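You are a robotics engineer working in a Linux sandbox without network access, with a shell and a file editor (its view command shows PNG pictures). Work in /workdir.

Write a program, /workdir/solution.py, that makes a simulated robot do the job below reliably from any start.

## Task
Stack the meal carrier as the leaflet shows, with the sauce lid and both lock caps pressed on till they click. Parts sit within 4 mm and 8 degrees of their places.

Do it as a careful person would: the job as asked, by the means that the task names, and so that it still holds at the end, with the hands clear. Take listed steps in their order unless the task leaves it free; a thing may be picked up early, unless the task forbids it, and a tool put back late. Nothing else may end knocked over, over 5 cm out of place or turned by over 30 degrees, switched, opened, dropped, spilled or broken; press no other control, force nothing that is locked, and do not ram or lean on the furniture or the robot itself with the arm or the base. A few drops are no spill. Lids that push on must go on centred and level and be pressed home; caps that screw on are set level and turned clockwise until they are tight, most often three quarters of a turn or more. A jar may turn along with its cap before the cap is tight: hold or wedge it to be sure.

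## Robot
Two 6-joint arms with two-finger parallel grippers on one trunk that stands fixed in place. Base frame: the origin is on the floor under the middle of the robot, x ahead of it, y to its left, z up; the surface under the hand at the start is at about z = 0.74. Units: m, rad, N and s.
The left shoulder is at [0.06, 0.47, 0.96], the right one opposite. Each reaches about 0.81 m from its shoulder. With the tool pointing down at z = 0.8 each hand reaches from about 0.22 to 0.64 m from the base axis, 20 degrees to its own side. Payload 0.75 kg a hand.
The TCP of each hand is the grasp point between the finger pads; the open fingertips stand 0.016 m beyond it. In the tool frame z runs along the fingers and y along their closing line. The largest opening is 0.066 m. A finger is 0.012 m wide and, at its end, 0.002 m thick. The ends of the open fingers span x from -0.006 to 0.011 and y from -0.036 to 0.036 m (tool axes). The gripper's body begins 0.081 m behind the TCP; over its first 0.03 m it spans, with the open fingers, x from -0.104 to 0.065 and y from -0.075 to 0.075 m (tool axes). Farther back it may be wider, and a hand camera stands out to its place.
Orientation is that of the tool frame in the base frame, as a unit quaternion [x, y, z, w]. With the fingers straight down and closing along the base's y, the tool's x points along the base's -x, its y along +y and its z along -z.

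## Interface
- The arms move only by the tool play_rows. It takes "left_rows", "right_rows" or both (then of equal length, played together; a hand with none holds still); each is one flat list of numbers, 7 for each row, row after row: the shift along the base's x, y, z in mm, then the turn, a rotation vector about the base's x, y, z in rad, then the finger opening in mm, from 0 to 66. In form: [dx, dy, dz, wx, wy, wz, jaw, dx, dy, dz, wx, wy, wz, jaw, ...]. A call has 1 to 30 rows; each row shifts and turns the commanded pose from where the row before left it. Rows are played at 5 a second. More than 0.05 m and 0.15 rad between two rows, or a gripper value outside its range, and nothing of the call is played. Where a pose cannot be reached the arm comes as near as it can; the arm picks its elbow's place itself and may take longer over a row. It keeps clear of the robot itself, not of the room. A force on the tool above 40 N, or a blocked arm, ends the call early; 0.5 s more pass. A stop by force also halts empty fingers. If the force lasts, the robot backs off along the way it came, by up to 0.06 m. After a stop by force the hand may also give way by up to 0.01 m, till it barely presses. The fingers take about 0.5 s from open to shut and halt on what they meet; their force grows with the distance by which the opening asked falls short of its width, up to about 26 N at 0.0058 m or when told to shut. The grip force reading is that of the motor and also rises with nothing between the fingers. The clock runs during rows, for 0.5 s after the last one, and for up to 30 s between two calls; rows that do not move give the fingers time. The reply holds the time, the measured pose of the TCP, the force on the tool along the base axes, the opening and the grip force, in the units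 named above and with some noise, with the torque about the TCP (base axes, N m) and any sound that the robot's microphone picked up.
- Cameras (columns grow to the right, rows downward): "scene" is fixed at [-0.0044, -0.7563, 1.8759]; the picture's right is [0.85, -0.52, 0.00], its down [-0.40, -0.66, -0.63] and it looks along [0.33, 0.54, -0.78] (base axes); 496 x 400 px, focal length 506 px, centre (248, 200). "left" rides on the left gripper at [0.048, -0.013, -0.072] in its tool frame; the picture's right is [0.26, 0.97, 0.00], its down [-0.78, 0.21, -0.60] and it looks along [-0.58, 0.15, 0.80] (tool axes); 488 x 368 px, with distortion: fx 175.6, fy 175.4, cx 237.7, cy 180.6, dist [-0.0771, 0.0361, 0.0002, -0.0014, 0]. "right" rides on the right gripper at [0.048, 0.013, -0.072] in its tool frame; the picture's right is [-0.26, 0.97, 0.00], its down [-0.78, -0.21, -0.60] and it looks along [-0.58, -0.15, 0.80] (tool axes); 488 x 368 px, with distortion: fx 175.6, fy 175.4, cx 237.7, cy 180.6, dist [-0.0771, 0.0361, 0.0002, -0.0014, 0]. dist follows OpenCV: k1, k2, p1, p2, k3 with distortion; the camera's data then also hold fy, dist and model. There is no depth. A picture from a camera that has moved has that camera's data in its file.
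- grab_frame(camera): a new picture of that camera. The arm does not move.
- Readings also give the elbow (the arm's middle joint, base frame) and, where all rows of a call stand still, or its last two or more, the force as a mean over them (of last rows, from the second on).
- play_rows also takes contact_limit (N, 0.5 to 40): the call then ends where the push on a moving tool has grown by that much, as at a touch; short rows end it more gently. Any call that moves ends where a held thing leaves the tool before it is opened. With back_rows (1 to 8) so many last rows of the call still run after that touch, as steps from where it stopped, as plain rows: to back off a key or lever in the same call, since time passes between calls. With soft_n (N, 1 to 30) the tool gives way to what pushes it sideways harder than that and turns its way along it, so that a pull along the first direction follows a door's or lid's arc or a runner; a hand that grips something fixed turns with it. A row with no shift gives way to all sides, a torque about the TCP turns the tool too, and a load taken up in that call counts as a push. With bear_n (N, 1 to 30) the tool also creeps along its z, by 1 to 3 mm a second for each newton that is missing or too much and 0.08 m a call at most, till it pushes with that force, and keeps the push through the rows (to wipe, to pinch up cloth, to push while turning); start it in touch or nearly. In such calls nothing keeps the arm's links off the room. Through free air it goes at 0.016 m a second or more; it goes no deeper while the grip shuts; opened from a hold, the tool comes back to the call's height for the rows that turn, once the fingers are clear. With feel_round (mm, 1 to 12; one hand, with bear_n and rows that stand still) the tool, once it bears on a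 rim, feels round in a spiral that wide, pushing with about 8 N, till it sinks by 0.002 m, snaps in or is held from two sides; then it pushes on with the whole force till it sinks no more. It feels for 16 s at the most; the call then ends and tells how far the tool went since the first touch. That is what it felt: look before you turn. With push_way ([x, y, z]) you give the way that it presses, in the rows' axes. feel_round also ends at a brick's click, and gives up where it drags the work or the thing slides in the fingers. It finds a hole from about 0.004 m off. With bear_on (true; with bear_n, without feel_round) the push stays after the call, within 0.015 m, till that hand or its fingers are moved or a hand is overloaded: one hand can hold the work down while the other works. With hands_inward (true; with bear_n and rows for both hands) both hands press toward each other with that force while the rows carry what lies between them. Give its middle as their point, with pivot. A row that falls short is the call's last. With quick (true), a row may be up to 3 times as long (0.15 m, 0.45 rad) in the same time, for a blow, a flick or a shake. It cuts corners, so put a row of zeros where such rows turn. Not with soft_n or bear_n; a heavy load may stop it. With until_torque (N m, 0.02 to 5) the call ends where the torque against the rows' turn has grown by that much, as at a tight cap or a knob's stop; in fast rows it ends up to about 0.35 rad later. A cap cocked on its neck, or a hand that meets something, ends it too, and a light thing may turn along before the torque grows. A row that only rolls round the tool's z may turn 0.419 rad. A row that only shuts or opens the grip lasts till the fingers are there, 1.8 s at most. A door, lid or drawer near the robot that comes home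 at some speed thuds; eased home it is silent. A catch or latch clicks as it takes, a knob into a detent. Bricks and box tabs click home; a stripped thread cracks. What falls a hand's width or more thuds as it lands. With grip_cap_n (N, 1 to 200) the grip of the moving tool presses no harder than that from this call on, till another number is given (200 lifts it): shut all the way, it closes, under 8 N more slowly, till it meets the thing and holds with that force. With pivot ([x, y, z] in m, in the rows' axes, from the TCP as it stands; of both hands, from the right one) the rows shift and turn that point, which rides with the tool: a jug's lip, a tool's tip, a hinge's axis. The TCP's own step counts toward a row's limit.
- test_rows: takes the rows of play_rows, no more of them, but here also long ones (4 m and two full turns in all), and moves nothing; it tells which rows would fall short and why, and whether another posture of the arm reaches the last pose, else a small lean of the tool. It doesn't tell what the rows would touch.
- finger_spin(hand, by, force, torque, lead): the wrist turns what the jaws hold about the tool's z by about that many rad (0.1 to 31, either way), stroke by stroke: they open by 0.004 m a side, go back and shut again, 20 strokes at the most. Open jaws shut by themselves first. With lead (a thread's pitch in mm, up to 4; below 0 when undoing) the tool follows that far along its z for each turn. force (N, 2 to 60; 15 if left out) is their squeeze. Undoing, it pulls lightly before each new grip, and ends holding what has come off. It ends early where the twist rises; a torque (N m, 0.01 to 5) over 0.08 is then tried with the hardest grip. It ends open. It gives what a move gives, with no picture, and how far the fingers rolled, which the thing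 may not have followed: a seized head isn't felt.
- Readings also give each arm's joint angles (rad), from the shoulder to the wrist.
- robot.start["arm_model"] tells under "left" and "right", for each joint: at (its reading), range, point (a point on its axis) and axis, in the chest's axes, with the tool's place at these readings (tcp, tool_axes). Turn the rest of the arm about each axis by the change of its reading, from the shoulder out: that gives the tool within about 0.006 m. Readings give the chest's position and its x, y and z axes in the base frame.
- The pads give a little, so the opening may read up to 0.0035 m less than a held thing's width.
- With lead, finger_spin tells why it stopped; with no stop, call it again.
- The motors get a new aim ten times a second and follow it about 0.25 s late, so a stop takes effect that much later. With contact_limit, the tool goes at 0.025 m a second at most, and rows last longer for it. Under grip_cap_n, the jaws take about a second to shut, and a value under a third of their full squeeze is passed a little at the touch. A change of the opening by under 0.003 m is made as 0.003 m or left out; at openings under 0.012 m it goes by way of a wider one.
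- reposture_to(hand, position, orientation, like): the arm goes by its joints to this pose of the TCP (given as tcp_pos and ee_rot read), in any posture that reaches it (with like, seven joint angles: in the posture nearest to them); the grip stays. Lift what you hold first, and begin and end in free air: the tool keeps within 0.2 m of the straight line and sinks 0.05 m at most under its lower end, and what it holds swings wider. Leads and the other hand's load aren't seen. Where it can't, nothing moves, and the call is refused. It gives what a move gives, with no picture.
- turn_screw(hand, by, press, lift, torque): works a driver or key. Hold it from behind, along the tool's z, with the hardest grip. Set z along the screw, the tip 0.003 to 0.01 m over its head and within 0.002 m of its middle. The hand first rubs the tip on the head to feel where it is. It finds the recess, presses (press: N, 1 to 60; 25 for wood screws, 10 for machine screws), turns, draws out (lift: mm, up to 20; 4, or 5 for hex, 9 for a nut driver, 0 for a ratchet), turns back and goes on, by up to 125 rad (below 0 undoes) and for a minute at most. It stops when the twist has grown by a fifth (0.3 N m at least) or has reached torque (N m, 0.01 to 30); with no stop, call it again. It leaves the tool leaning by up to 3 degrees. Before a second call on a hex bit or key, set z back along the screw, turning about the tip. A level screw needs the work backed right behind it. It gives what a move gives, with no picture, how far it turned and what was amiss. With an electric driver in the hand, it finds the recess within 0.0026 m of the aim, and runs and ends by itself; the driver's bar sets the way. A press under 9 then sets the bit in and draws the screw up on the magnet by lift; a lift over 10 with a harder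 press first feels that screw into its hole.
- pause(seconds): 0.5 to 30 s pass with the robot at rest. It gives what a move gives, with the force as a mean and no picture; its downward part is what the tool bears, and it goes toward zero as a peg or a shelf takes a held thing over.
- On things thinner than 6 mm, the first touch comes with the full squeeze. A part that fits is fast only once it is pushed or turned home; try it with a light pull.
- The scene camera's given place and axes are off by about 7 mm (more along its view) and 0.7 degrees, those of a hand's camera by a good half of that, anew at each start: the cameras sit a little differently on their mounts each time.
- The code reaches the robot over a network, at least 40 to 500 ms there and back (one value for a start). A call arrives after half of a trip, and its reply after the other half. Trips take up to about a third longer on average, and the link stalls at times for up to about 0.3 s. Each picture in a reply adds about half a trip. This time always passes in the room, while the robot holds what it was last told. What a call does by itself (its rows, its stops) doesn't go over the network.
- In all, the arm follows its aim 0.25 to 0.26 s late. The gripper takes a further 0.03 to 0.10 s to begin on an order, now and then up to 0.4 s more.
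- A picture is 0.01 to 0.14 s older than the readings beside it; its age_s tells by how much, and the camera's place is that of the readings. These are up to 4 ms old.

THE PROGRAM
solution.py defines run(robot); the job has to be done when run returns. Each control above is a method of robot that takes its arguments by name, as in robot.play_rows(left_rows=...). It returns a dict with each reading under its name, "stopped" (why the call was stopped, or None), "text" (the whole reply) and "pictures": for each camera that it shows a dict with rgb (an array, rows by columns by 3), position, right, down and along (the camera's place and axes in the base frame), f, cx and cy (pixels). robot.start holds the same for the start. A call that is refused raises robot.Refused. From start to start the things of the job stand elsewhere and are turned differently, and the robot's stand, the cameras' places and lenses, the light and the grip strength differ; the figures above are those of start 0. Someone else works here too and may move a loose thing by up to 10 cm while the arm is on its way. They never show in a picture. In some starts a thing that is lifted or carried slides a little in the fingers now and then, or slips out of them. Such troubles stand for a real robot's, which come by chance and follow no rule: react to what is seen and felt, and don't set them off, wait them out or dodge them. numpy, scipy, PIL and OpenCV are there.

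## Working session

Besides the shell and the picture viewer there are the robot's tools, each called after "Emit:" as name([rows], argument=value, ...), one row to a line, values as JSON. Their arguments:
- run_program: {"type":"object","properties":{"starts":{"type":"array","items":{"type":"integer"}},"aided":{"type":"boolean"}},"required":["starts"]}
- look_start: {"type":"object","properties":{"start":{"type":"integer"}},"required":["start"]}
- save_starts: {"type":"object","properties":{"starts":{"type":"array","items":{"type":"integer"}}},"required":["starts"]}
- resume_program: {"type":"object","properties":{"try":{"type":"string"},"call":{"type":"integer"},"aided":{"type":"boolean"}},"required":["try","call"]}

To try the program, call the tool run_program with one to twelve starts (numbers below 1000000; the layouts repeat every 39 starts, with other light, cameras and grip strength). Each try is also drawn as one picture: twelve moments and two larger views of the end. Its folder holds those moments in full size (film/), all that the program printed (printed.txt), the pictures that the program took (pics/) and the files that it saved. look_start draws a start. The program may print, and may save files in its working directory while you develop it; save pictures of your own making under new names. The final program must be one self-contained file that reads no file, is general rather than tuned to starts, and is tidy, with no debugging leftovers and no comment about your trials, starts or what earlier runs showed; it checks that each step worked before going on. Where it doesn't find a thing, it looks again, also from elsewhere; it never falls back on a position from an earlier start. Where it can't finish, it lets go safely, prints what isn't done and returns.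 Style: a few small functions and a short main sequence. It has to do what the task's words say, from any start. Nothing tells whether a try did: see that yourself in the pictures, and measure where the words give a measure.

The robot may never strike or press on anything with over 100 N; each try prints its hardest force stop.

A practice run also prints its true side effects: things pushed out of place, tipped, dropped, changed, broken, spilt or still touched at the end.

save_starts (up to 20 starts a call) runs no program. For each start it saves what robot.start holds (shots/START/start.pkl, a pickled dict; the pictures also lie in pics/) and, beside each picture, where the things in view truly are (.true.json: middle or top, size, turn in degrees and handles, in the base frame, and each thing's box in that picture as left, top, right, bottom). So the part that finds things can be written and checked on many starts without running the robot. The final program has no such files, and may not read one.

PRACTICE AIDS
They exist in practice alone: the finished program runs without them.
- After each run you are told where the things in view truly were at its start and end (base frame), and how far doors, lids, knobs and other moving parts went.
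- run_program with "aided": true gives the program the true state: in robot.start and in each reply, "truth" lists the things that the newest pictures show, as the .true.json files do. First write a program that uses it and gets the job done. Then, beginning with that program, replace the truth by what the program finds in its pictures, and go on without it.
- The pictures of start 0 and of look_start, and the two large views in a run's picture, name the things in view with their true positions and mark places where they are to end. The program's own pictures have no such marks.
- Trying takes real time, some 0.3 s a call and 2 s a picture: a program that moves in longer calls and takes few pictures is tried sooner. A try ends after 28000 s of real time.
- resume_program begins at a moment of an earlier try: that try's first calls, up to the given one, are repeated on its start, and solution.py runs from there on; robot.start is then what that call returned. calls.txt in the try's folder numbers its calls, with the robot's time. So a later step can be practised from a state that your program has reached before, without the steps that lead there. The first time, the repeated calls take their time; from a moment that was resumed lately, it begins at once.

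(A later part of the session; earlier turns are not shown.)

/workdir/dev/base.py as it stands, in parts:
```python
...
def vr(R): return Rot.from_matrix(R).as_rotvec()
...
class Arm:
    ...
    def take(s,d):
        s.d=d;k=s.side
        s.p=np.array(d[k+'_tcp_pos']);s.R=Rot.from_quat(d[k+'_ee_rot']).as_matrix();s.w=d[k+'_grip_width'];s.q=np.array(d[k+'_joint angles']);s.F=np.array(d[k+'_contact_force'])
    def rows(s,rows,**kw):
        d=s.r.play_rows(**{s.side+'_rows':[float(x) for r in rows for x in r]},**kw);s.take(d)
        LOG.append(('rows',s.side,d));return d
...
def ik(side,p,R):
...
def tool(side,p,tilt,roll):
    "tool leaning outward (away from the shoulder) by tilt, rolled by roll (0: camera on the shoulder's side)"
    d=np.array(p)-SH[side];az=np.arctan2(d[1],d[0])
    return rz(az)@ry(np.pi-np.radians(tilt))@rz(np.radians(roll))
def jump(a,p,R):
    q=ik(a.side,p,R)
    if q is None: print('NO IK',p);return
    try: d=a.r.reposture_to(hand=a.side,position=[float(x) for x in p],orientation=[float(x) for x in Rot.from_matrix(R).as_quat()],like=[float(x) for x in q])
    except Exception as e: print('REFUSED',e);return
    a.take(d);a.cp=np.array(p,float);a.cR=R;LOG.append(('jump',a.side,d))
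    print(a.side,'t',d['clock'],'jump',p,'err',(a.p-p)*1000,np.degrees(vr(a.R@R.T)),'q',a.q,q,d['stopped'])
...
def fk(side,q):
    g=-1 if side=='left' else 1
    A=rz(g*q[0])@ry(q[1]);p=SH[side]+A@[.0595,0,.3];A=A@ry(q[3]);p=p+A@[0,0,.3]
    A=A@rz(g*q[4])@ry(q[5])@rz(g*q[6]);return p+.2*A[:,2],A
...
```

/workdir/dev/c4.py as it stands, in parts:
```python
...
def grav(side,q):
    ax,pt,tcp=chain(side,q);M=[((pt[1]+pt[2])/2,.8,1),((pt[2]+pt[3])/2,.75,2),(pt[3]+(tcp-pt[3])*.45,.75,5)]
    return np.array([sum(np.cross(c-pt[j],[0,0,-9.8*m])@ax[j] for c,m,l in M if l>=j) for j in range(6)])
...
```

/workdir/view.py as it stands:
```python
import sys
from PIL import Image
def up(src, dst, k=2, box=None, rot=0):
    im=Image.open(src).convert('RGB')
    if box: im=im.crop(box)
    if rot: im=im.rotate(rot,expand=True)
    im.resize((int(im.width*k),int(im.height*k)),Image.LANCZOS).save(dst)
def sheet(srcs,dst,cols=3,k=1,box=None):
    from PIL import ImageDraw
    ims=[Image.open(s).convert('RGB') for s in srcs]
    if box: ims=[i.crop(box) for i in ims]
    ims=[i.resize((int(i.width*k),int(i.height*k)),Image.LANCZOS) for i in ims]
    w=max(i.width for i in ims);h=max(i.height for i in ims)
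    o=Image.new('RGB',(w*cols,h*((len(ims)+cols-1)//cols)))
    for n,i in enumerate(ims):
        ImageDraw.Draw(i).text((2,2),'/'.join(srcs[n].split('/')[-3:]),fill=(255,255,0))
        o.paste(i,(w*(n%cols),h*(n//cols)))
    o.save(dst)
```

```bash
cd /workdir; cat > dev/c5.py <<'E'
from c4 import *
for run in sys.argv[1:]:
  L=pickle.load(open(run+'/log.pkl','rb'))
  for side in('right','left'):
    pq=None;A=[]
    for e in L:
        if e[0]=='cmd' and e[1]==side:
            qc=ik(side,e[2],e[3]);d=e[4];q=np.array(d[side+'_joint angles']);I=[0,1,3,4,5,6]
            if pq is not None:
                A.append((qc[I]-pq[I],q[I]-qc[I],grav(side,q)))
                if run==sys.argv[1] and side=='right': print(np.round(A[-1][0],2),np.round(A[-1][1]*1000),np.round(A[-1][2],1),d[side+'_contact_force'])
            pq=qc
    A=np.array(A[:16])
    for j in range(6):
        m=abs(A[:,0,j])>.05
        if m.sum()<3: m=abs(A[:,0,j])>.02
        if m.sum()<3: continue
        X=np.c_[np.sign(A[m,0,j]),A[m,2,j],np.ones(m.sum())];c=np.linalg.lstsq(X,A[m,1,j]*1000,rcond=None)[0];print(side,j,c.round(1),np.std(X@c-A[m,1,j]*1000).round(1),m.sum())
E
python3 dev/c5.py runs/006_start0 runs/006_start39
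```

```text
[ 0.33  0.26  0.37 -0.   -0.63 -0.  ] [ -9. -14.  -4.  17.  11. -12.] [ 0.   3.4  2.9 -0.   0.  -0. ] [0.4, 0.2, 1.5]
[0.   0.   0.   0.   0.   1.57] [  2. -11.   5.  -5.   6.   0.] [0.  3.4 2.9 0.  0.  0. ] [1.7, 0.4, 0.4]
[ 0.   0.   0.   0.  -0.   1.4] [ 11.  -4.  -2. -17.  31.  14.] [ 0.   3.5  2.9  0.  -0.   0. ] [-0.9, 0.3, -0.6]
[ 0.    0.    0.    0.    0.   -4.54] [-3.  3. -9.  9. 39. -0.] [ 0.   3.5  2.9 -0.  -0.   0. ] [-2.3, -1.8, -0.8]
[ 0.   0.   0.   0.   0.  -1.4] [  7.   5. -11. -17.  41.  19.] [ 0.   3.5  2.9  0.  -0.  -0. ] [-0.8, -0.6, -0.7]
[ 0.    0.15  0.11  0.   -0.26  2.97] [-14. -19.  -4.  24.  21. -31.] [ 0.   3.8  2.5 -0.   0.   0. ] [0.9, -0.3, 1.9]
[ 0.31  0.28 -0.42 -0.    0.14 -0.  ] [ -7. -18.  20.  21.   2. -21.] [ 0.   5.5  2.7 -0.  -0.   0. ] [-2.7, -3.0, 0.6]
[-0.09  0.09 -0.14  0.    0.06  2.97] [ 10.  -1.  -3. -21.  28.  19.] [ 0.   6.1  2.8  0.  -0.   0. ] [-2.1, -3.2, -0.1]
[-0.28  0.23 -0.48  0.    0.25  0.  ] [  3.  -3.   5. -21.  23.  12.] [ 0.   7.4  3.1  0.  -0.  -0. ] [-4.4, -2.7, -0.2]
[ 0.   -0.24  0.48  0.   -0.68  0.  ] [  5.  19. -10. -35.  32.  35.] [0.  6.4 3.  0.  0.3 0. ] [3.4, 2.7, -1.3]
[ 0.06  0.1  -0.24 -0.    0.58 -1.4 ] [  0. -13.  24. -10.  -6.  10.] [ 0.   6.7  3.   0.  -0.   0. ] [-2.8, -2.9, -0.4]
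[ 0.    0.    0.    0.    0.   -1.57] [ -6.  -7.  12.  17.   5. -12.] [ 0.   6.7  3.  -0.  -0.   0. ] [-1.6, -1.4, 0.1]
[ 0.    0.18 -0.31  0.    0.38  0.  ] [ -6. -14.  25.  16.  -8. -10.] [ 0.   7.4  3.  -0.  -0.2  0. ] [-4.3, -2.8, -0.1]
[-0.09 -0.27  0.44  0.   -0.44 -1.57] [ -4.  37. -30.  10.  47.  -0.] [ 0.   6.4  2.9 -0.  -0.  -0. ] [4.9, 1.8, -0.3]
[ 0.37 -0.25 -0.08 -0.    0.33  1.57] [-10.  17.   7.  19.   9. -12.] [ 0.   5.5  3.2 -0.  -0.   0. ] [1.2, 1.3, -1.0]
[ 0.   -0.   -0.    0.    0.   -2.97] [  4.  18. -27. -16.  35.   7.] [ 0.   5.5  3.3  0.  -0.   0. ] [0.0, 2.3, 0.9]
[-0.6  -0.39  0.83 -0.   -0.44  2.97] [-10.  -6.   1.  17.  12. -26.] [ 0.   2.7  2.8 -0.  -0.   0. ] [2.5, 1.1, 0.5]
[ 0.   -0.16 -0.56  0.    0.71 -0.  ] [-22.  13.   3.  17.  -1. -24.] [ 0.   2.5  3.3 -0.  -0.   0. ] [0.5, 0.3, -1.9]
[ 0.71  0.64 -0.57 -0.   -0.06  1.  ] [ 5. -3. 10.  2. -4. -2.] [ 0.   5.9  3.3 -0.  -0.  -0. ] [-2.4, -4.0, -1.1]
[ 0.    0.    0.    0.    0.   -1.57] [ -5.   9. -11.  17.  24.  -6.] [ 0.   6.   3.3 -0.  -0.  -0. ] [-2.2, -2.9, -1.9]
[ 0.    0.    0.   -0.    0.    1.57] [-2.  9.  7.  5. -6. -2.] [ 0.   6.   3.3 -0.  -0.  -0. ] [2.3, 3.2, 0.6]
[ 0.    0.    0.    0.    0.   -1.57] [-4.  7. -9. 17. 24. -1.] [ 0.   6.   3.3 -0.  -0.  -0. ] [-2.7, -3.2, -1.0]
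right 0 [-4.9  0.  -1.7] 5.0 7
right 1 [-17.5   2.5  -8.6] 6.4 10
right 2 [-13.2 -11.4  33.7] 10.3 10
right 4 [-8.4 33.4 17.6] 13.3 10
right 5 [-3.  0.  1.] 14.2 11
left 0 [-6.9  0.  -2. ] 2.5 6
left 1 [-12.3   5.3 -23.5] 9.4 9
left 2 [ -8.8 -37.7 104.9] 13.5 9
left 4 [  7.5 169.9  19.3] 15.2 9
left 5 [1.7 0.  1.1] 13.6 11
right 0 [-4.   0.  -0.9] 5.7 7
right 1 [-16.1   3.7 -14.6] 6.9 10
right 2 [-12.6 -23.2  68.9] 11.6 10
right 4 [-4.7 87.6 14.2] 13.8 10
right 5 [-1.9  0.  -0.1] 13.2 11
left 0 [-10.8   0.    1.1] 3.2 6
left 1 [-11.4   4.4 -23.6] 6.7 9
left 2 [ -5.1 -22.7  67.8] 9.8 9
left 4 [  6.6 112.5  18.4] 11.1 9
left 5 [-0.2  0.   1. ] 12.5 11
```

```bash
cd /workdir; cat > dev/e3.py <<'E'
def run(robot):
    L=Arm(robot,'left');R=Arm(robot,'right');out=[]
    jump(L,[.3,.4,1.05],tool('left',[.3,.4,1.05],0,0))
    for a,p in ((R,[.32,-.05,.9]),(R,[.3,-.3,.85]),(L,[.32,.1,.95])):
        if a is L: jump(R,[.3,-.4,1.05],tool('right',[.3,-.4,1.05],0,0))
        jump(a,p,tool(a.side,p,0,60));q0=ik(a.side,a.cp,a.cR);S=[]
        for k in [0,0,1,2,3,4,5,6,7,8,8,7,6,5,4,3,2,1,0,-1,-2,-3,-4,-4,-3,-2,-1,0,1,2,3,4,-4,4,-4]:
            q=q0+k*.005*np.array([1,-1,0,1,1,1,1]);P,Q=fk(a.side,q)
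            d=a.rows([[*((P-a.cp)*1000),*vr(Q@a.cR.T),66]]);a.cp,a.cR=P,Q
            S.append((k,q,a.q,a.p,a.R,a.F,d['clock']))
            if len(S) in(2,11,35):
                d=robot.pause(seconds=3);a.take(d);S.append((k,q,a.q,a.p,a.R,a.F,d['clock']))
        out.append((a.side,S))
    pickle.dump(out,open('o.pkl','wb'))
E
cat dev/base.py dev/e3.py > solution.py
```

```text
(no output)
```

Emit:
run_program(starts=[0])

```text
start 0: the program ran to its end; ended at 160 s after 119 calls; force stops 0; side effects: none; picture: runs/007_start0/film.png
truly, at the start (base frame, m): carrier frame middle [0.535, 0.021, 0.839], turned 15.0 degrees; blue carrier pot middle [0.328, 0.234, 0.767], turned -77.0 degrees; yellow carrier pot middle [0.535, 0.222, 0.767], turned -124.0 degrees; red carrier pot middle [0.518, 0.421, 0.767], turned 176.0 degrees; carrier lid middle [0.312, -0.123, 0.748], turned -87.0 degrees; carrier lid middle [0.579, -0.147, 0.748], turned 0.0 degrees; carrier lid middle [0.325, -0.267, 0.748], turned 4.0 degrees; pot divider middle [0.604, -0.316, 0.766], turned -60.0 degrees; sauce tub middle [0.318, -0.412, 0.754], turned 57.0 degrees; carrier handle middle [0.364, 0.036, 0.762], turned -65.0 degrees; sauce lid middle [0.539, -0.292, 0.754], turned 122.0 degrees; lock cap middle [0.481, -0.113, 0.75], turned -116.0 degrees; lock cap middle [0.396, -0.422, 0.75], turned 42.0 degrees; meal carrier leaflet middle [0.764, 0.06, 0.873], turned -87.0 degrees
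truly, at the end (base frame, m): carrier frame middle [0.535, 0.021, 0.839], turned 15.0 degrees; blue carrier pot middle [0.328, 0.234, 0.767], turned -77.0 degrees; yellow carrier pot middle [0.535, 0.222, 0.767], turned -124.0 degrees; red carrier pot middle [0.518, 0.421, 0.767], turned 176.0 degrees; carrier lid middle [0.312, -0.123, 0.748], turned -87.0 degrees; carrier lid middle [0.579, -0.147, 0.748], turned 0.0 degrees; carrier lid middle [0.325, -0.267, 0.748], turned 4.0 degrees; pot divider middle [0.604, -0.316, 0.766], turned -60.0 degrees; sauce tub middle [0.318, -0.412, 0.754], turned 57.0 degrees; carrier handle middle [0.364, 0.036, 0.762], turned -65.0 degrees; sauce lid middle [0.539, -0.292, 0.754], turned 122.0 degrees; lock cap middle [0.481, -0.113, 0.75], turned -116.0 degrees; lock cap middle [0.396, -0.422, 0.75], turned 42.0 degrees; white pizza box lid flap middle [0.4, -0.625, 0.741], turned to 0.0 degrees (shut 90.0, open 0.0); drying board middle [0.56, -0.341, 0.751], turned -60.0 degrees; white pizza box left lid wing middle [0.304, -0.722, 0.741], turned to 0.0 degrees (shut 90.0, open 0.0)
truly, parts that move: white pizza box lid flap turns from 90 (shut) to 0 (open) degrees: 0 at the start, 0 to 0 on the way, 0 at the end; white pizza box left lid wing turns from 90 (shut) to 0 (open) degrees: 0 at the start, 0 to 0 on the way, 0 at the end
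left t 1.8 jump [0.3, 0.4, 1.05] err [ 1.7 -0.9 -3.4] [ 0.3079  0.5347 -0.0648] q [ 0.286 -0.346  0.     1.97  -0.002  1.529  0.   ] [ 0.2838 -0.3593  0.      1.9693 -0.      1.5316  0.    ] None
right t 3.3 jump [0.32, -0.05, 0.9] err [-1.5 -0.9 -2.7] [-0.5658  0.4671  0.1553] q [1.018 0.552 0.    1.314 0.002 1.288 1.044] [1.0165 0.5452 0.     1.3151 0.     1.2813 1.0472] None
right t 55.4 jump [0.3, -0.3, 0.85] err [-1.5 -0.5 -5.4] [-0.9481  1.0288  0.2031] q [ 0.62   0.08   0.     2.265 -0.002  0.82   1.047] [0.6163 0.056  0.     2.2726 0.     0.813  1.0472] None
right t 107.7 jump [0.3, -0.4, 1.05] err [-1.3  0.1 -8.9] [-0.7938  1.5066  0.1782] q [ 0.291 -0.342  0.     1.984 -0.005  1.529  0.003] [ 0.2838 -0.3593  0.      1.9693 -0.      1.5316  0.    ] None
left t 109.6 jump [0.32, 0.1, 0.95] err [-4.3  4.1 -6.5] [1.0628 0.6783 0.1542] q [ 0.96   0.358  0.     1.471  0.     1.335 -1.044] [ 0.9583  0.3569  0.      1.4504 -0.      1.3343 -1.0472] None
```

```bash
cd /workdir; python3 - <<'E'
import sys;sys.path.insert(0,'dev')
from base import *
import glob
o=pickle.load(open(sorted(glob.glob('runs/*/o.pkl'))[-1],'rb'));I=[0,1,3,4,5,6]
for n,(s,S) in enumerate(o[:2]):
    print(s)
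    for k,q,qm,p,R,F,t in S: print(k,t,np.round((qm-S[0][1])[I]*1000).astype(int),np.round((qm-q)[I]*1000).astype(int),F if n==0 else '')
E
```

```text
right
0 4.3 [ 2  7  1  2  5 -2] [ 2  7  1  2  5 -2] [0.9 0.9 1. ]
0 5.4 [ 2  8  1  2  5 -2] [ 2  8  1  2  5 -2] [0.4 1.1 1. ]
0 9.3 [ 2  8  3  2  4 -2] [ 2  8  3  2  4 -2] [ 0.2 -0.3  0.9]
1 10.4 [ 5  8 10  2  4  5] [ 0 13  5 -3 -1  0] [1.8 2.  0.6]
2 11.5 [ 7  8 10  9 11  5] [-3 18  0 -1  1 -5] [ 0.1  0.5 -0.1]
3 12.6 [15  8 15  9 12 11] [ 0 23  0 -6 -3 -4] [1.1 3.5 0. ]
4 13.6 [21  8 22 16 14 21] [ 1 28  2 -4 -6  1] [1.7 3.7 0.4]
5 14.7 [24  8 25 24 25 23] [-1 33  0 -1  0 -2] [ 1.1  1.8 -0.8]
6 15.8 [31  7 31 24 26 28] [ 1 37  1 -6 -4 -2] [ 2.5  4.3 -0.6]
7 16.9 [35  3 34 30 33 30] [ 0 38 -1 -5 -2 -5] [ 2.   4.5 -1.2]
8 17.9 [38 -4 38 37 40 39] [-2 36 -2 -3  0 -1] [ 2.1  3.9 -1.4]
8 21.9 [38 -6 39 37 40 39] [-2 34 -1 -3  0 -1] [ 1.6  2.6 -1.3]
8 23.0 [38 -7 41 38 40 39] [-2 33  1 -2  0 -1] [ 1.9  2.4 -1.4]
7 24.1 [38 -7 41 38 40 39] [ 3 28  6  3  5  4] [-0.5  0.3 -1.3]
6 25.2 [31 -7 41 35 31 32] [ 1 23 11  5  1  2] [ 0.1  1.1 -0.2]
5 26.3 [28 -7 38 30 31 30] [ 3 18 13  5  6  5] [-1.1 -2.9 -0.9]
4 27.4 [26 -7 34 23 30 21] [ 6 13 14  3 10  1] [-2.4 -2.9 -0.1]
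3 28.4 [19 -7 32 16 14 18] [ 4  8 17  1 -1  3] [-1.2 -0.8  0.9]
2 29.6 [10  0 25 16 12  9] [ 0 10 15  6  2 -1] [-2.5 -4.3  0.3]
1 30.6 [ 7  5 18  9 12  9] [ 2 10 13  4  7  4] [-1.9 -3.9 -0.4]
0 31.7 [ 3  7 15  3 -3 -2] [ 3  7 15  3 -3 -2] [0.7 1.4 0.7]
-1 32.8 [-5 10 15  2 -5 -9] [ 0  5 20  7  0 -4] [-0.3 -2.1  0.1]
-2 33.9 [ -9  14  10  -2  -9 -10] [ 1  4 20  8  1  0] [-1.8 -4.5 -0.3]
-3 35.0 [-12  17   6 -10 -12 -12] [ 3  2 21  5  3  3] [-2.3 -3.2  0. ]
-4 36.1 [-18  26  -6 -16 -12 -17] [ 2  6 14  4  8  3] [-1.7 -3.7  0. ]
-4 37.2 [-18  26  -6 -17 -12 -17] [ 2  6 14  3  8  3] [-1.8 -3.4  0. ]
-3 38.4 [-12  27  -8 -17 -14 -12] [ 3 12  7 -2  1  3] [-0.6 -1.9  0.8]
-2 39.5 [-12  27  -6 -12 -14 -12] [-2 17  4 -2 -4 -2] [0.7 2.  1.1]
-1 40.5 [ -9  27  -1  -5 -14 -10] [-4 22  4  0 -9 -5] [ 1.4  3.  -0.6]
0 41.6 [ 0 27  1 -5 -3 -3] [ 0 27  1 -5 -3 -3] [2.4 4.4 0.1]
1 42.7 [ 2 26  3  3  4  4] [-3 31 -2 -2 -1 -1] [2.4 3.7 0.1]
2 43.8 [ 7 22 18 10  5  7] [-3 32  8  0 -5 -3] [ 3.1  3.7 -1.2]
3 44.9 [10 17 24 16 12  9] [-5 32  9  1 -3 -6] [ 1.7  1.7 -0.2]
4 46.0 [21 12 25 16 12 18] [ 1 32  5 -4 -8 -2] [ 2.9  3.9 -1.3]
-4 47.2 [-23  26   1 -19 -21 -19] [-3  6 21  1 -1  1] [-1.8 -3.4 -0.4]
-4 51.0 [-23  27  -4 -19 -23 -19] [-3  7 16  1 -3  1] [-0.6 -1.8 -0.4]
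4 52.1 [21 10 27 14 12 16] [ 1 30  7 -6 -8 -4] [ 1.7  4.3 -0.6]
-4 53.2 [-26  19   4 -10 -16 -26] [-6 -1 24 10  4 -6] [-1.6 -2.7 -0.8]
right
0 56.5 [ 4 24 -6 -2  7  0] [ 4 24 -6 -2  7  0] 
0 57.6 [ 4 23 -6 -2  7  0] [ 4 23 -6 -2  7  0] 
0 61.5 [ 4 23 -4 -2  7  0] [ 4 23 -4 -2  7  0] 
1 62.5 [ 5 19  1 -2  7  4] [ 0 24 -4 -7  2 -1] 
2 63.6 [ 9 14  6  7  7  9] [-1 24 -4 -3 -3 -1] 
3 64.7 [12  3 15 14  9 14] [-3 18  0 -1 -6 -1] 
4 65.8 [18  2 17 16 13 16] [-2 22 -3 -4 -7 -4] 
5 67.0 [25 -4 24 21 21 26] [ 0 21 -1 -4 -4  1] 
6 68.2 [32 -9 27 26 30 26] [ 2 21 -3 -4  0 -4] 
7 69.3 [ 33 -19  38  31  30  32] [-2 16  3 -4 -5 -3] 
8 70.4 [ 40 -19  38  35  35  44] [ 0 21 -2 -5 -5  4] 
8 74.3 [ 40 -21  40  40  37  42] [ 0 19  0  0 -3  2] 
8 75.5 [ 40 -21  41  40  37  42] [ 0 19  1  0 -3  2] 
7 76.6 [ 33 -21  41  40  39  32] [-2 14  6  5  4 -3] 
6 77.7 [ 33 -21  41  35  33  28] [ 3  9 11  5  3 -2] 
5 78.8 [ 25 -21  36  33  33  19] [ 0  4 11  8  8 -6] 
4 79.8 [ 21 -19  31  23  32  21] [ 1  1 11  3 12  1] 
3 80.9 [ 19 -16  29  17  18  18] [ 4 -1 14  2  3  3] 
2 82.0 [ 9 -5 20 17 16  7] [-1  5 10  7  6 -3] 
1 83.2 [ 9  0 15  7 13  7] [ 4  5 10  2  8  2] 
0 84.3 [ 2  5 12  3  0  0] [ 2  5 12  3  0  0] 
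-1 85.4 [ -7   9  10   3  -1 -16] [ -2   4  15   8   4 -11] 
-2 86.4 [ -7  16   1  -7  -1 -10] [ 3  6 11  3  9  0] 
-3 87.6 [-12  17  -1 -12 -17 -10] [ 3  2 14  3 -2  5] 
-4 88.6 [-19  24  -4 -12 -21 -26] [ 1  4 16  8 -1 -6] 
-4 89.7 [-21  24  -4 -12 -21 -28] [-1  4 16  8 -1 -8] 
-3 91.0 [-17  24  -6 -14 -19 -19] [-2  9  9  1 -4 -4] 
-2 92.1 [-14  24  -6  -9 -15 -16] [-4 14  4  1 -5 -6] 
-1 93.1 [ -7  23  -6  -7  -7 -14] [-2 18 -1 -2 -2 -9] 
0 94.2 [-3 21 -2 -3  0 -5] [-3 21 -2 -3  0 -5] 
1 95.3 [ 0 16  3  3  0  0] [-5 21 -2 -2 -5 -5] 
2 96.4 [ 7 14  6  7 11  4] [-3 24 -4 -3  1 -6] 
3 97.5 [11  9 12 14 11  9] [-4 24 -3 -1 -4 -6] 
4 98.6 [18  3 15 16 18 21] [-2 23 -5 -4 -2  1] 
-4 99.7 [-19  21  -9 -12 -14 -19] [ 1  1 11  8  6  1] 
-4 103.6 [-19  23 -11 -14 -14 -19] [1 3 9 6 6 1] 
4 104.7 [19  2 17 14 13 16] [-1 22 -3 -6 -7 -4] 
-4 105.8 [-14  24  -8 -16 -15 -14] [ 6  4 12  4  5  6] 
```

```bash
cd /workdir; cat > dev/arm1.py <<'E'
import numpy as np, pickle, cv2
from scipy.spatial.transform import Rotation as Rot
np.set_printoptions(precision=4,suppress=True,linewidth=200)
LOG=[]
def rv(v): return Rot.from_rotvec(v).as_matrix()
def vr(R): return Rot.from_matrix(R).as_rotvec()
def rz(a): return rv([0,0,a])
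def ry(a): return rv([0,a,0])
rad=np.radians
def save(): pickle.dump(LOG,open('log.pkl','wb'))
BAND=np.array([2,12,8,4,4,3])*1e-3
CAL={'left':(rad([.73,.2,.15,-2.68,-2.41,1.07]),np.array([-7.8,-.4,2.3])*1e-3),'right':(rad([.72,.6,-.35,-2.76,1.88,-4.1]),np.array([5.1,2.3,2.7])*1e-3)}
class Arm:
    def __init__(s,robot,side):
        s.r=robot;s.side=side;s.g=-1 if side=='left' else 1;s.sh=np.array([.06,-.47*s.g,.96]);s.take(robot.start);s.slack=np.zeros(6);s.jaw=66 if s.w>.064 else 0
        s.off,s.base=CAL[side]
    def fk(s,q):
        A=rz(s.g*q[0])@ry(q[1]);p=s.sh+A@[.0595,0,.3];A=A@ry(q[2]);p=p+A@[0,0,.3]
        A=A@rz(s.g*q[3])@ry(q[4])@rz(s.g*q[5]);return p+.2*A[:,2],A
    def ik(s,p,R):
        W=np.array(p)-.2*R[:,2]-s.sh;L1,L2,a0=.30584,.3,.1958;c=(W@W-L1*L1-L2*L2)/(2*L1*L2)
        if c>1: return None
        b=np.arccos(c);az=np.arctan2(W[1],W[0]);q2=np.arctan2(np.hypot(W[0],W[1]),W[2])-np.arctan2(L2*np.sin(b),L1+L2*np.cos(b))-a0
        q5,q6,q7=Rot.from_matrix((rz(az)@ry(q2+b+a0)).T@R).as_euler('ZYZ')
        return np.array([s.g*az,q2,b+a0,s.g*q5,q6,s.g*q7])
    def take(s,d):
        s.d=d;k=s.side;q=np.delete(d[k+'_joint angles'],2);p,R=s.fk(q);s.q=s.ik(d[k+'_tcp_pos'],R)
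        if s.q is None or abs(s.q-q).max()>.02: s.q=q
        s.w=d[k+'_grip_width'];s.F=np.array(d[k+'_contact_force'])
    def pose(s): p,R=s.fk(s.q+s.off);return p+s.base,R
    def solve(s,p,R):
        q=s.ik(np.array(p)-s.base,R);return None if q is None else q-s.off
    def play(s,Q,rest=1,**kw):
        P=[s.fk(q) for q in Q];q0=s.q
        rows=[[*((b[0]-c[0])*1000),*vr(b[1]@c[1].T),s.jaw] for c,b in zip(P,P[1:])]+[[0]*6+[s.jaw]]*rest
        for i in range(0,len(rows),30):
            d=s.r.play_rows(**{s.side+'_rows':[float(x) for r in rows[i:i+30] for x in r]},**kw);s.take(d);LOG.append(('rows',s.side,d))
            x=[l for l in d['text'].split('\n') if not l.startswith(('clock','left_','right_','chest','left joints allow','right joints allow'))]
            if x or d['stopped']: print('   !!',d['stopped'],x)
        s.slack=np.clip(s.slack+Q[-1]-Q[0]-(s.q-q0),-BAND,BAND);return d
    def goq(s,q1,line=False,step=.045,**kw):
        e=q1-s.q;q1=q1+np.where(abs(e)>.0015,np.sign(e)*BAND-s.slack,-e);n=1;p0,p1=s.fk(s.q)[0],s.fk(q1)[0]
        while True:
            Q=[s.q+(q1-s.q)*t for t in np.linspace(0,1,n+1)]
            if line and n>1: Q=[s.ik(p0+(p1-p0)*t,s.fk(q)[1]) for q,t in zip(Q,np.linspace(0,1,n+1))]
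            P=[s.fk(q) for q in Q]
            if all(np.linalg.norm(b[0]-c[0])<step and np.linalg.norm(vr(b[1]@c[1].T))<.145 for c,b in zip(P,P[1:])): break
            n+=1
        return s.play(Q,**kw)
    def go(s,p,R=None,tol=None,**kw):
        R=s.R if R is None else R;s.R=R;p=np.array(p,float);s.p=p;q=s.solve(p,R)
        if q is None or abs(q[5])>3.03 or q[1]>1.2 or abs(q[3])>3 or not .1<q[4]<2.15: print('BAD',p,q);raise RuntimeError
        d=s.goq(q,**kw);E=[(s.pose()[0]-p)*1000]
        while tol and np.linalg.norm(E[-1])>tol and len(E)<6: d=s.goq(q,rest=0);E.append((s.pose()[0]-p)*1000)
        print(s.side,d['clock'],p,'err',*[e.round(1) for e in E],np.degrees(vr(s.pose()[1]@R.T)).round(1),'F',s.F,'w',s.w);return d
    def grip(s,jaw,**kw):
        s.jaw=jaw;d=s.play([s.q],rest=2,**kw);print(s.side,'grip',jaw,s.w,d[s.side+'_grasp_force']);return d
    def pic(s,tag='',cam=None):
        d=s.r.grab_frame(camera=cam or s.side);LOG.append(('pic',tag,d,s.d));return d
    def az(s,p): return np.arctan2(p[1]-s.sh[1],p[0]-s.sh[0])
def tool(az,tilt=0,roll=0): return rz(az)@ry(np.pi-rad(tilt))@rz(rad(roll))
def watch(a,P,az,el,dist):
    "tool points at P along azimuth az, el degrees downward, camera on top, dist from the camera"
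    R=tool(rad(az),90-el,180)@ry(rad(12));d=tool(rad(az),90-el,180)[:,2]
    a.go(np.array(P)-d*dist-R@[.048,.013*a.g,-.072],R,rest=2)
E
cat > dev/e4.py <<'E'
def run(robot):
  try:
    L=Arm(robot,'left');R=Arm(robot,'right')
    L.go([.3,.35,1.08],tool(L.az([.3,.35]),0,0))
    S=np.array([.30,-.12,1.03])
    def show(tag,dz=0,dist=.14):
        R.go(R.p+[0,0,.15],line=True,step=.03);R.pic(tag+' own');R.go(S,tool(rad(90),0,90),rest=2);L.pic(tag)
        R.go(S,tool(rad(90),60,90)if 0 else tool(rad(90),50,0),rest=2);L.pic(tag)
    def pick(p,Q,jaw=66):
        R.jaw=jaw;p=np.array(p);R.go(p+[0,0,.15],Q);R.go(p+[0,0,.03],tol=1,line=True);R.go(p,tol=1,line=True,step=.015);R.pic('before');R.grip(0);R.keep=(p,Q)
    def back():
        p,Q=R.keep;R.go(p+[0,0,.15],Q);R.go(p+[0,0,.02],tol=1,line=True);R.go(p,line=True,step=.01);R.grip(66);R.go(p+[0,0,.15],line=True)
    L.go([.42,.15,1.1],tool(rad(-70),40,90))
    R.go([.3,-.3,1.05],tool(R.az([.3,-.3]),0,0))
    L.go(*(lambda Q:(S+[0,.145,-.012]-Q@[.048,-.013,-.072],Q))(tool(rad(-90),90,90)@ry(rad(15))),rest=2)
    for tag,p in (('lid',[.325,-.267,.746+.016]),('cap',[.396,-.422,.749+.016]),('tub',[.318,-.412,.755+.016]),('slid',[.539,-.292,.7505+.016])):
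        pick(p,tool(R.az(p),0,0),40 if tag=='lid' else 66)
        R.go(R.p+[0,0,.15],line=True,step=.03);R.pic(tag+' own');R.go(S,tool(rad(90),0,90 if tag=='lid' else 0),rest=2);L.pic(tag)
        if tag!='tub': R.go(S+[0,.01,0],tool(rad(90),50,0),rest=2);L.pic(tag)
        back()
    p=[.604,-.316,.770+.016];pick(p,tool(rad(-60+180),0,0),30);R.go(R.p+[0,0,.15],line=True,step=.02);R.pic('div own');R.go(S,tool(rad(90),0,90),rest=2);L.pic('div');R.pic('div')
  finally: save()
E
cat dev/arm1.py dev/e4.py > solution.py; python3 - <<'E'
exec(open('/workdir/dev/arm1.py').read())
class Rb: start=pickle.load(open('/workdir/shots/0/start.pkl','rb'))
L=Arm(Rb,'left');R=Arm(Rb,'right');S=np.array([.30,-.12,1.03])
for roll in (90,-90,180,0):
    Q=tool(rad(-90),90,roll)@ry(rad(15));print(roll,L.solve(S+[0,.145,-.012]-Q@[.048,-.013,-.072],Q),Q[:,0])
print(L.solve([.42,.15,1.1],tool(rad(-70),40,90)),R.solve(S,tool(rad(90),50,0)),R.solve(S,tool(rad(90),0,90)),R.solve([.604,-.316,.786],tool(rad(120),0,0)))
E
```

```text
90 [1.0905 0.3081 1.9801 2.883  0.7891 1.7794] [ 0.9659  0.2588 -0.    ]
-90 [ 0.7819  0.6031  1.5635  1.9398  1.1808 -0.6918] [-0.9659  0.2588 -0.    ]
180 [0.9445 0.6094 1.8551 2.5686 1.3204 0.3645] [0.     0.2588 0.9659]
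0 [ 0.8942  0.3238  1.6882  1.777   0.6891 -1.9881] [-0.      0.2588 -0.9659]
[ 0.5378  0.0654  1.5135  0.5317  1.0727 -2.4006] [ 0.679  -0.123   2.061   0.9986  0.7785 -1.3556] [0.9641 0.1967 1.4165 0.0482 1.4912 1.0482] [ 0.2618  0.9368  0.9821  0.0482  1.1855 -1.7484]
```

```bash
cd /workdir; sed -i 's/tool(rad(-70),40,90)/tool(rad(-70),40,-90)/; s/S+\[0,.145,-.012\]/S+[0,.16,-.012]/; s/tool(rad(-90),90,90)@ry/tool(rad(-90),90,-90)@ry/' dev/e4.py; cat dev/arm1.py dev/e4.py > solution.py
```

```text
(no output)
```

Emit:
run_program(starts=[0], aided=true)

```text
start 0: the program ran to its end; ended at 190 s after 123 calls; force stops 0; side effects: cantina divider is still touched; picture: runs/008_start0/film.png
truly, at the start (base frame, m): carrier frame middle [0.535, 0.021, 0.839], turned 15.0 degrees; blue carrier pot middle [0.328, 0.234, 0.767], turned -77.0 degrees; yellow carrier pot middle [0.535, 0.222, 0.767], turned -124.0 degrees; red carrier pot middle [0.518, 0.421, 0.767], turned 176.0 degrees; carrier lid middle [0.312, -0.123, 0.748], turned -87.0 degrees; carrier lid middle [0.579, -0.147, 0.748], turned 0.0 degrees; carrier lid middle [0.325, -0.267, 0.748], turned 4.0 degrees; pot divider middle [0.604, -0.316, 0.766], turned -60.0 degrees; sauce tub middle [0.318, -0.412, 0.754], turned 57.0 degrees; carrier handle middle [0.364, 0.036, 0.762], turned -65.0 degrees; sauce lid middle [0.539, -0.292, 0.754], turned 122.0 degrees; lock cap middle [0.481, -0.113, 0.75], turned -116.0 degrees; lock cap middle [0.396, -0.422, 0.75], turned 42.0 degrees; meal carrier leaflet middle [0.764, 0.06, 0.873], turned -87.0 degrees
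truly, at the end (base frame, m): carrier frame middle [0.535, 0.021, 0.839], turned 15.0 degrees; blue carrier pot middle [0.328, 0.234, 0.767], turned -77.0 degrees; yellow carrier pot middle [0.535, 0.222, 0.767], turned -124.0 degrees; red carrier pot middle [0.518, 0.421, 0.767], turned 176.0 degrees; carrier lid middle [0.312, -0.123, 0.748], turned -87.0 degrees; carrier lid middle [0.579, -0.147, 0.748], turned 0.0 degrees; carrier lid middle [0.326, -0.266, 0.748], turned 4.0 degrees; pot divider middle [0.3, -0.118, 1.014], turned -179.0 degrees; sauce tub middle [0.318, -0.411, 0.754], turned 52.0 degrees; carrier handle middle [0.364, 0.036, 0.762], turned -65.0 degrees; sauce lid middle [0.539, -0.291, 0.754], turned 124.0 degrees; lock cap middle [0.481, -0.113, 0.75], turned -116.0 degrees; lock cap middle [0.394, -0.422, 0.75], turned 41.0 degrees; drying board middle [0.559, -0.342, 0.751], turned -60.0 degrees
truly, parts that move: white pizza box lid flap turns from 90 (shut) to 0 (open) degrees: 0 at the start, 0 to 0 on the way, 0 at the end; white pizza box lid turns from 90 (shut) to 0 (open) degrees: 0 at the start, 0 to 0 on the way, 0 at the end; white pizza box left lid wing turns from 90 (shut) to 0 (open) degrees: 0 at the start, 0 to 0 on the way, 0 at the end
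5
right 106.1 [ 0.3  -0.12  1.03] err [ 2.1  6.9 -4.8] [0.  1.  0.3] F [-2.4 -2.4 -2. ] w 0.0385
right 109.7 [ 0.318 -0.412  0.921] err [ 1.7 -0.5  4.9] [-0.7 -0.   0.1] F [ 2.4  1.3 -0.2] w 0.0385
right 113.7 [ 0.318 -0.412  0.791] err [-3.6 -2.2 -0.9] [-3.9 -1.7 -3.7] [0.2 0.5 0.3] [-0.4  0.2  0.3] F [-0.5 -0.7 -3.5] w 0.0385
right 115.4 [ 0.318 -0.412  0.771] err [0.4 0.6 0.9] [ 0.3 -0.1  0.4] F [-2.2 -0.9 17.2] w 0.0385
right grip 66 0.066 0.2
right 118.8 [ 0.318 -0.412  0.921] err [ 0.  -2.1 -1.3] [0.2 0.1 0.2] F [-0.1 -0.3 -2.1] w 0.066
right 121.3 [ 0.539  -0.292   0.9165] err [-0.9  1.8 -9.6] [-0.5  0.8 -0.2] F [-4.1 -2.3 -0.8] w 0.066
right 128.4 [ 0.539  -0.292   0.7965] err [ -4.1   0.1 -11.3] [-1.1  0.2 -7. ] [-1.8 -0.7 -5.3] [0.9 0.2 0.6] [ 1.  -0.2  0.7] [ 0.5 -1.8  0.7] [-0.2 -0.1  0.2] F [-0.8 -0.7  1.1] w 0.066
right 135.6 [ 0.539  -0.292   0.7665] err [-1.1 -0.8  2.2] [-3.6 -1.7 -1.7] [-0.6 -0.6 -2.1] [ 0.5  1.  -1.7] [-0.9  0.5 -1.8] [-2.7  0.3 -1.3] [-0.1  0.7 -0.1] F [ 0.9  0.9 -1.3] w 0.066
right grip 0 0.045 25.9
right 139.9 [ 0.539  -0.292   0.9165] err [ 3.4  0.9 -0.2] [-0.2 -0.   0.2] F [ 0.9 -0.6 -1.9] w 0.045
right 143.4 [ 0.3  -0.12  1.03] err [ 5.3  5.  10.2] [1.2 1.2 0.1] F [1.9 3.5 0.3] w 0.045
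right 146.9 [ 0.3  -0.11  1.03] err [ 0.9 -2.3  3.4] [ 0.5  0.3 -0.1] F [3.1 2.5 0.2] w 0.045
right 151.1 [ 0.539  -0.292   0.9165] err [-1.4 -4.3 -2.1] [-0.9  0.4 -0.1] F [-4.4 -1.   0.1] w 0.045
right 158.3 [ 0.539  -0.292   0.7865] err [ 0.  -0.8 -0.9] [-2.8  0.7 -2.5] [-0.4  2.2  0.2] [-1.6 -1.4  0.4] [ 0.9 -0.2  3.1] [1.5 0.3 0.9] [ 0.1 -0.1 -0.1] F [-1.9 -0.6  0.2] w 0.045
right 160.0 [ 0.539  -0.292   0.7665] err [ 0.   0.6 -0. ] [ 0.3 -0.3  0.5] F [0.3 0.8 1. ] w 0.045
right grip 66 0.066 0.2
right 163.5 [ 0.539  -0.292   0.9165] err [ 0.6 -0.6 -1.6] [-0.2  0.4 -0.1] F [ 1.5  0.9 -1.2] w 0.066
right 167.2 [ 0.604 -0.316  0.936] err [ 2.3 -2.2  2.1] [ 1.6  3.7 -0.5] F [-6.7 -1.4 -1.7] w 0.03
right 174.5 [ 0.604 -0.316  0.816] err [-1.  -1.3 -4.5] [-1.  -0.9 -3.9] [-0.1  0.9 -1.1] [-3.2  0.5 -5.2] [-0.9  1.5  0.8] [-0.8  0.7 -1.4] [-0.   0.2  0.1] F [ 6.7  2.1 -1.1] w 0.03
right 179.5 [ 0.604 -0.316  0.786] err [-1.1 -2.2  3.1] [-1.6 -2.3 -4.7] [ 0.2 -0.9 -1.4] [ 0.3 -0.3 -0.8] [-0.2  0.1 -0. ] F [ 7.1  2.  -1.6] w 0.03
right grip 0 0.002 26.0
right 184.3 [ 0.604 -0.316  0.936] err [3.9 5.  7.2] [ 0.4 -0.7  0.2] F [-3.  -1.6 -1.8] w 0.002
right 189.2 [ 0.3  -0.12  1.03] err [1.3 3.7 5.4] [-3.9  1.   0.1] F [2.9 2.7 0.6] w 0.002
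```

```bash
cd /workdir; cut -c1-230 runs/008_start0/printed.txt | head -70;  python3 -c "
from view import *
import glob
f=sorted(glob.glob('runs/008_start0/pics/*_left.png'))[1:]
sheet(f,'v/a.png',3,2.2,(100,20,380,230))
f=sorted(glob.glob('runs/008_start0/pics/*_right.png'))[1:]
sheet(f,'v/b.png',4,1,(0,0,488,260))
"
```

```text
left 2.3 [0.3  0.35 1.08] err [-1.7 -0.2  3.9] [-0.7  0.6  0.1] F [ 1.9 -1.   2.1] w 0.066
left 5.0 [0.42 0.15 1.1 ] err [  2.7   1.5 -10.9] [1.2 1.  0.6] F [-2.7  1.3 -0.7] w 0.066
right 7.1 [ 0.3  -0.3   1.05] err [0.9 1.6 3.4] [ 0.7  0.7 -0.1] F [2.7 1.4 1.6] w 0.066
left 10.6 [ 0.3277 -0.042   1.005 ] err [-1.6 -3.1 -6. ] [0.4 1.4 0.2] F [ 0.4 -1.2  1.1] w 0.066
right 12.4 [ 0.325 -0.267  0.912] err [-2.2 -5.9 -1.4] [ 0.   0.6 -0.3] F [ 0.9 -0.3  1.2] w 0.04
right 16.4 [ 0.325 -0.267  0.792] err [-9.4 -4.5 -7. ] [-5.3 -0.1 -3.4] [ 0.3 -0.9 -0.2] [0.1 0.1 0. ] F [-0.9 -1.1 -3.5] w 0.04
right 19.1 [ 0.325 -0.267  0.762] err [ 1.6 -1.3 -0.4] [0.3 0.2 0.6] [0.1 0.1 0.4] F [ 2.   1.7 -1.6] w 0.04
right grip 0 0.0175 25.7
right 23.5 [ 0.325 -0.267  0.912] err [2.4 0.8 1. ] [-0.2 -0.  -0.3] F [ 0.1 -0.1 -2.1] w 0.0175
right 26.4 [ 0.3  -0.12  1.03] err [ 1.2  4.7 -2. ] [-1.6 -0.6  0.2] F [-2.2 -3.2 -3.1] w 0.0175
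right 31.4 [ 0.3  -0.11  1.03] err [-0.3  4.1 -9.4] [-1.2  2.1  1.2] F [ 2.   3.5 -2.4] w 0.0175
right 35.2 [ 0.325 -0.267  0.912] err [ 2.  -2.9  7.6] [-1.5 -1.3  0.7] F [-0.1  1.1  0.1] w 0.0175
right 42.7 [ 0.325 -0.267  0.782] err [ 0.  -4.6  2.4] [ 0.7 -1.9 -2.8] [-1.1  1.8 -2.2] [1.1 3.  1.4] [-2.1 -2.1 -0.2] [-1.3 -1.6 -1.3] [-0.2  0.3 -0.2] F [-1.7 -2.6 -0.1] w 0.0175
right 44.2 [ 0.325 -0.267  0.762] err [0.5 0.7 0.9] [ 0.3 -0.  -0.2] F [-1.3 -1.2  2.1] w 0.0175
right grip 66 0.066 0.1
right 47.9 [ 0.325 -0.267  0.912] err [ 0.8  1.  -1.5] [ 0.   0.  -0.1] F [-0.3  0.1 -2.8] w 0.066
right 49.8 [ 0.396 -0.422  0.915] err [ 0.7  2.9 -2. ] [0.2 0.1 0.3] F [-2.6  0.3 -0.4] w 0.066
right 55.0 [ 0.396 -0.422  0.795] err [-3.3  0.3  2.2] [-3.3 -0.1 -2.1] [ 2.  -0.3  0.6] [ 0.1 -0.2 -0.1] [ 0.1 -0.1 -0.3] F [ 3.4  0.3 -1.5] w 0.066
right 58.8 [ 0.396 -0.422  0.765] err [-2.1 -0.6 -1.4] [-1.1 -0.5 -1.2] [-0.5  0.6 -0.3] [0.1 0.1 0.3] F [-1.   0.3 -1.8] w 0.066
right grip 0 0.0182 25.4
right 63.5 [ 0.396 -0.422  0.915] err [ 3.4  0.4 -0. ] [-0.1  0.   0.2] F [-0.5  0.5 -2.2] w 0.0182
right 67.5 [ 0.3  -0.12  1.03] err [ 4.2  1.8 -3.3] [0.7 1.  0.3] F [-3.  -3.7 -2.2] w 0.0182
right 70.9 [ 0.3  -0.11  1.03] err [3.5 1.8 0. ] [-0.2  0.3 -0.4] F [2.9 2.2 0.3] w 0.0182
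right 75.2 [ 0.396 -0.422  0.915] err [-4.7 -1.6  1.4] [-1.5  0.7  0.2] F [-1.7 -0.4 -0.1] w 0.0182
right 79.2 [ 0.396 -0.422  0.785] err [ 2.5 -2.2  0.3] [-0.  -1.4 -1. ] [0.5 0.2 0.4] [-0.  -0.1  0.1] F [ 1.9  0.3 -2.1] w 0.0182
right 80.9 [ 0.396 -0.422  0.765] err [-0.5  0.2  0.4] [-0.1 -0.2 -0.1] F [-0.4 -0.3  5.4] w 0.0182
right grip 66 0.066 0.1
right 84.4 [ 0.396 -0.422  0.915] err [-1.7  2.8 -1.1] [-0.1  0.1 -0.2] F [ 0.3 -0.2 -2.8] w 0.066
right 85.9 [ 0.318 -0.412  0.921] err [1.6 1.  6.3] [ 0.1 -0.6  0.3] F [3.4 0.2 0.5] w 0.066
right 89.8 [ 0.318 -0.412  0.801] err [-2.9 -2.8  1. ] [-5.3 -3.  -2.4] [ 0.5  0.  -0.2] [-0.4  0.1  0. ] F [-1.9 -2.2  0.7] w 0.066
right 97.2 [ 0.318 -0.412  0.771] err [-0.   1.  -0.4] [-2.4  0.1 -1.7] [ 0.9 -0.   1.1] [ 1.1 -0.3 -0.1] [-0.2 -0.6 -0.8] [0.3 0.6 1. ] [-0.1  0.1  0.2] F [-0.1  0.7 -2.3] w 0.066
right grip 0 0.0385 26.2
right 102.2 [ 0.318 -0.412  0.921] err [ 4.7 -1.2 -0.3] [ 0.1 -0.1  0.1] F [ 1.  -0.1 -2.7] w 0.0385
right 106.1 [ 0.3  -0.12  1.03] err [ 2.1  6.9 -4.8] [0.  1.  0.3] F [-2.4 -2.4 -2. ] w 0.0385
right 109.7 [ 0.318 -0.412  0.921] err [ 1.7 -0.5  4.9] [-0.7 -0.   0.1] F [ 2.4  1.3 -0.2] w 0.0385
right 113.7 [ 0.318 -0.412  0.791] err [-3.6 -2.2 -0.9] [-3.9 -1.7 -3.7] [0.2 0.5 0.3] [-0.4  0.2  0.3] F [-0.5 -0.7 -3.5] w 0.0385
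right 115.4 [ 0.318 -0.412  0.771] err [0.4 0.6 0.9] [ 0.3 -0.1  0.4] F [-2.2 -0.9 17.2] w 0.0385
right grip 66 0.066 0.2
right 118.8 [ 0.318 -0.412  0.921] err [ 0.  -2.1 -1.3] [0.2 0.1 0.2] F [-0.1 -0.3 -2.1] w 0.066
right 121.3 [ 0.539  -0.292   0.9165] err [-0.9  1.8 -9.6] [-0.5  0.8 -0.2] F [-4.1 -2.3 -0.8] w 0.066
right 128.4 [ 0.539  -0.292   0.7965] err [ -4.1   0.1 -11.3] [-1.1  0.2 -7. ] [-1.8 -0.7 -5.3] [0.9 0.2 0.6] [ 1.  -0.2  0.7] [ 0.5 -1.8  0.7] [-0.2 -0.1  0.2] F [-0.8 -0.7  1.1] w 0.066
right 135.6 [ 0.539  -0.292   0.7665] err [-1.1 -0.8  2.2] [-3.6 -1.7 -1.7] [-0.6 -0.6 -2.1] [ 0.5  1.  -1.7] [-0.9  0.5 -1.8] [-2.7  0.3 -1.3] [-0.1  0.7 -0.1] F [ 0.9  0.9 -1.3] w 0.066
right grip 0 0.045 25.9
right 139.9 [ 0.539  -0.292   0.9165] err [ 3.4  0.9 -0.2] [-0.2 -0.   0.2] F [ 0.9 -0.6 -1.9] w 0.045
right 143.4 [ 0.3  -0.12  1.03] err [ 5.3  5.  10.2] [1.2 1.2 0.1] F [1.9 3.5 0.3] w 0.045
right 146.9 [ 0.3  -0.11  1.03] err [ 0.9 -2.3  3.4] [ 0.5  0.3 -0.1] F [3.1 2.5 0.2] w 0.045
right 151.1 [ 0.539  -0.292   0.9165] err [-1.4 -4.3 -2.1] [-0.9  0.4 -0.1] F [-4.4 -1.   0.1] w 0.045
right 158.3 [ 0.539  -0.292   0.7865] err [ 0.  -0.8 -0.9] [-2.8  0.7 -2.5] [-0.4  2.2  0.2] [-1.6 -1.4  0.4] [ 0.9 -0.2  3.1] [1.5 0.3 0.9] [ 0.1 -0.1 -0.1] F [-1.9 -0.6  0.2] w 0.045
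right 160.0 [ 0.539  -0.292   0.7665] err [ 0.   0.6 -0. ] [ 0.3 -0.3  0.5] F [0.3 0.8 1. ] w 0.045
right grip 66 0.066 0.2
right 163.5 [ 0.539  -0.292   0.9165] err [ 0.6 -0.6 -1.6] [-0.2  0.4 -0.1] F [ 1.5  0.9 -1.2] w 0.066
right 167.2 [ 0.604 -0.316  0.936] err [ 2.3 -2.2  2.1] [ 1.6  3.7 -0.5] F [-6.7 -1.4 -1.7] w 0.03
right 174.5 [ 0.604 -0.316  0.816] err [-1.  -1.3 -4.5] [-1.  -0.9 -3.9] [-0.1  0.9 -1.1] [-3.2  0.5 -5.2] [-0.9  1.5  0.8] [-0.8  0.7 -1.4] [-0.   0.2  0.1] F [ 6.7  2.1 -1.1] w 0.03
right 179.5 [ 0.604 -0.316  0.786] err [-1.1 -2.2  3.1] [-1.6 -2.3 -4.7] [ 0.2 -0.9 -1.4] [ 0.3 -0.3 -0.8] [-0.2  0.1 -0. ] F [ 7.1  2.  -1.6] w 0.03
right grip 0 0.002 26.0
right 184.3 [ 0.604 -0.316  0.936] err [3.9 5.  7.2] [ 0.4 -0.7  0.2] F [-3.  -1.6 -1.8] w 0.002
right 189.2 [ 0.3  -0.12  1.03] err [1.3 3.7 5.4] [-3.9  1.   0.1] F [2.9 2.7 0.6] w 0.002
```

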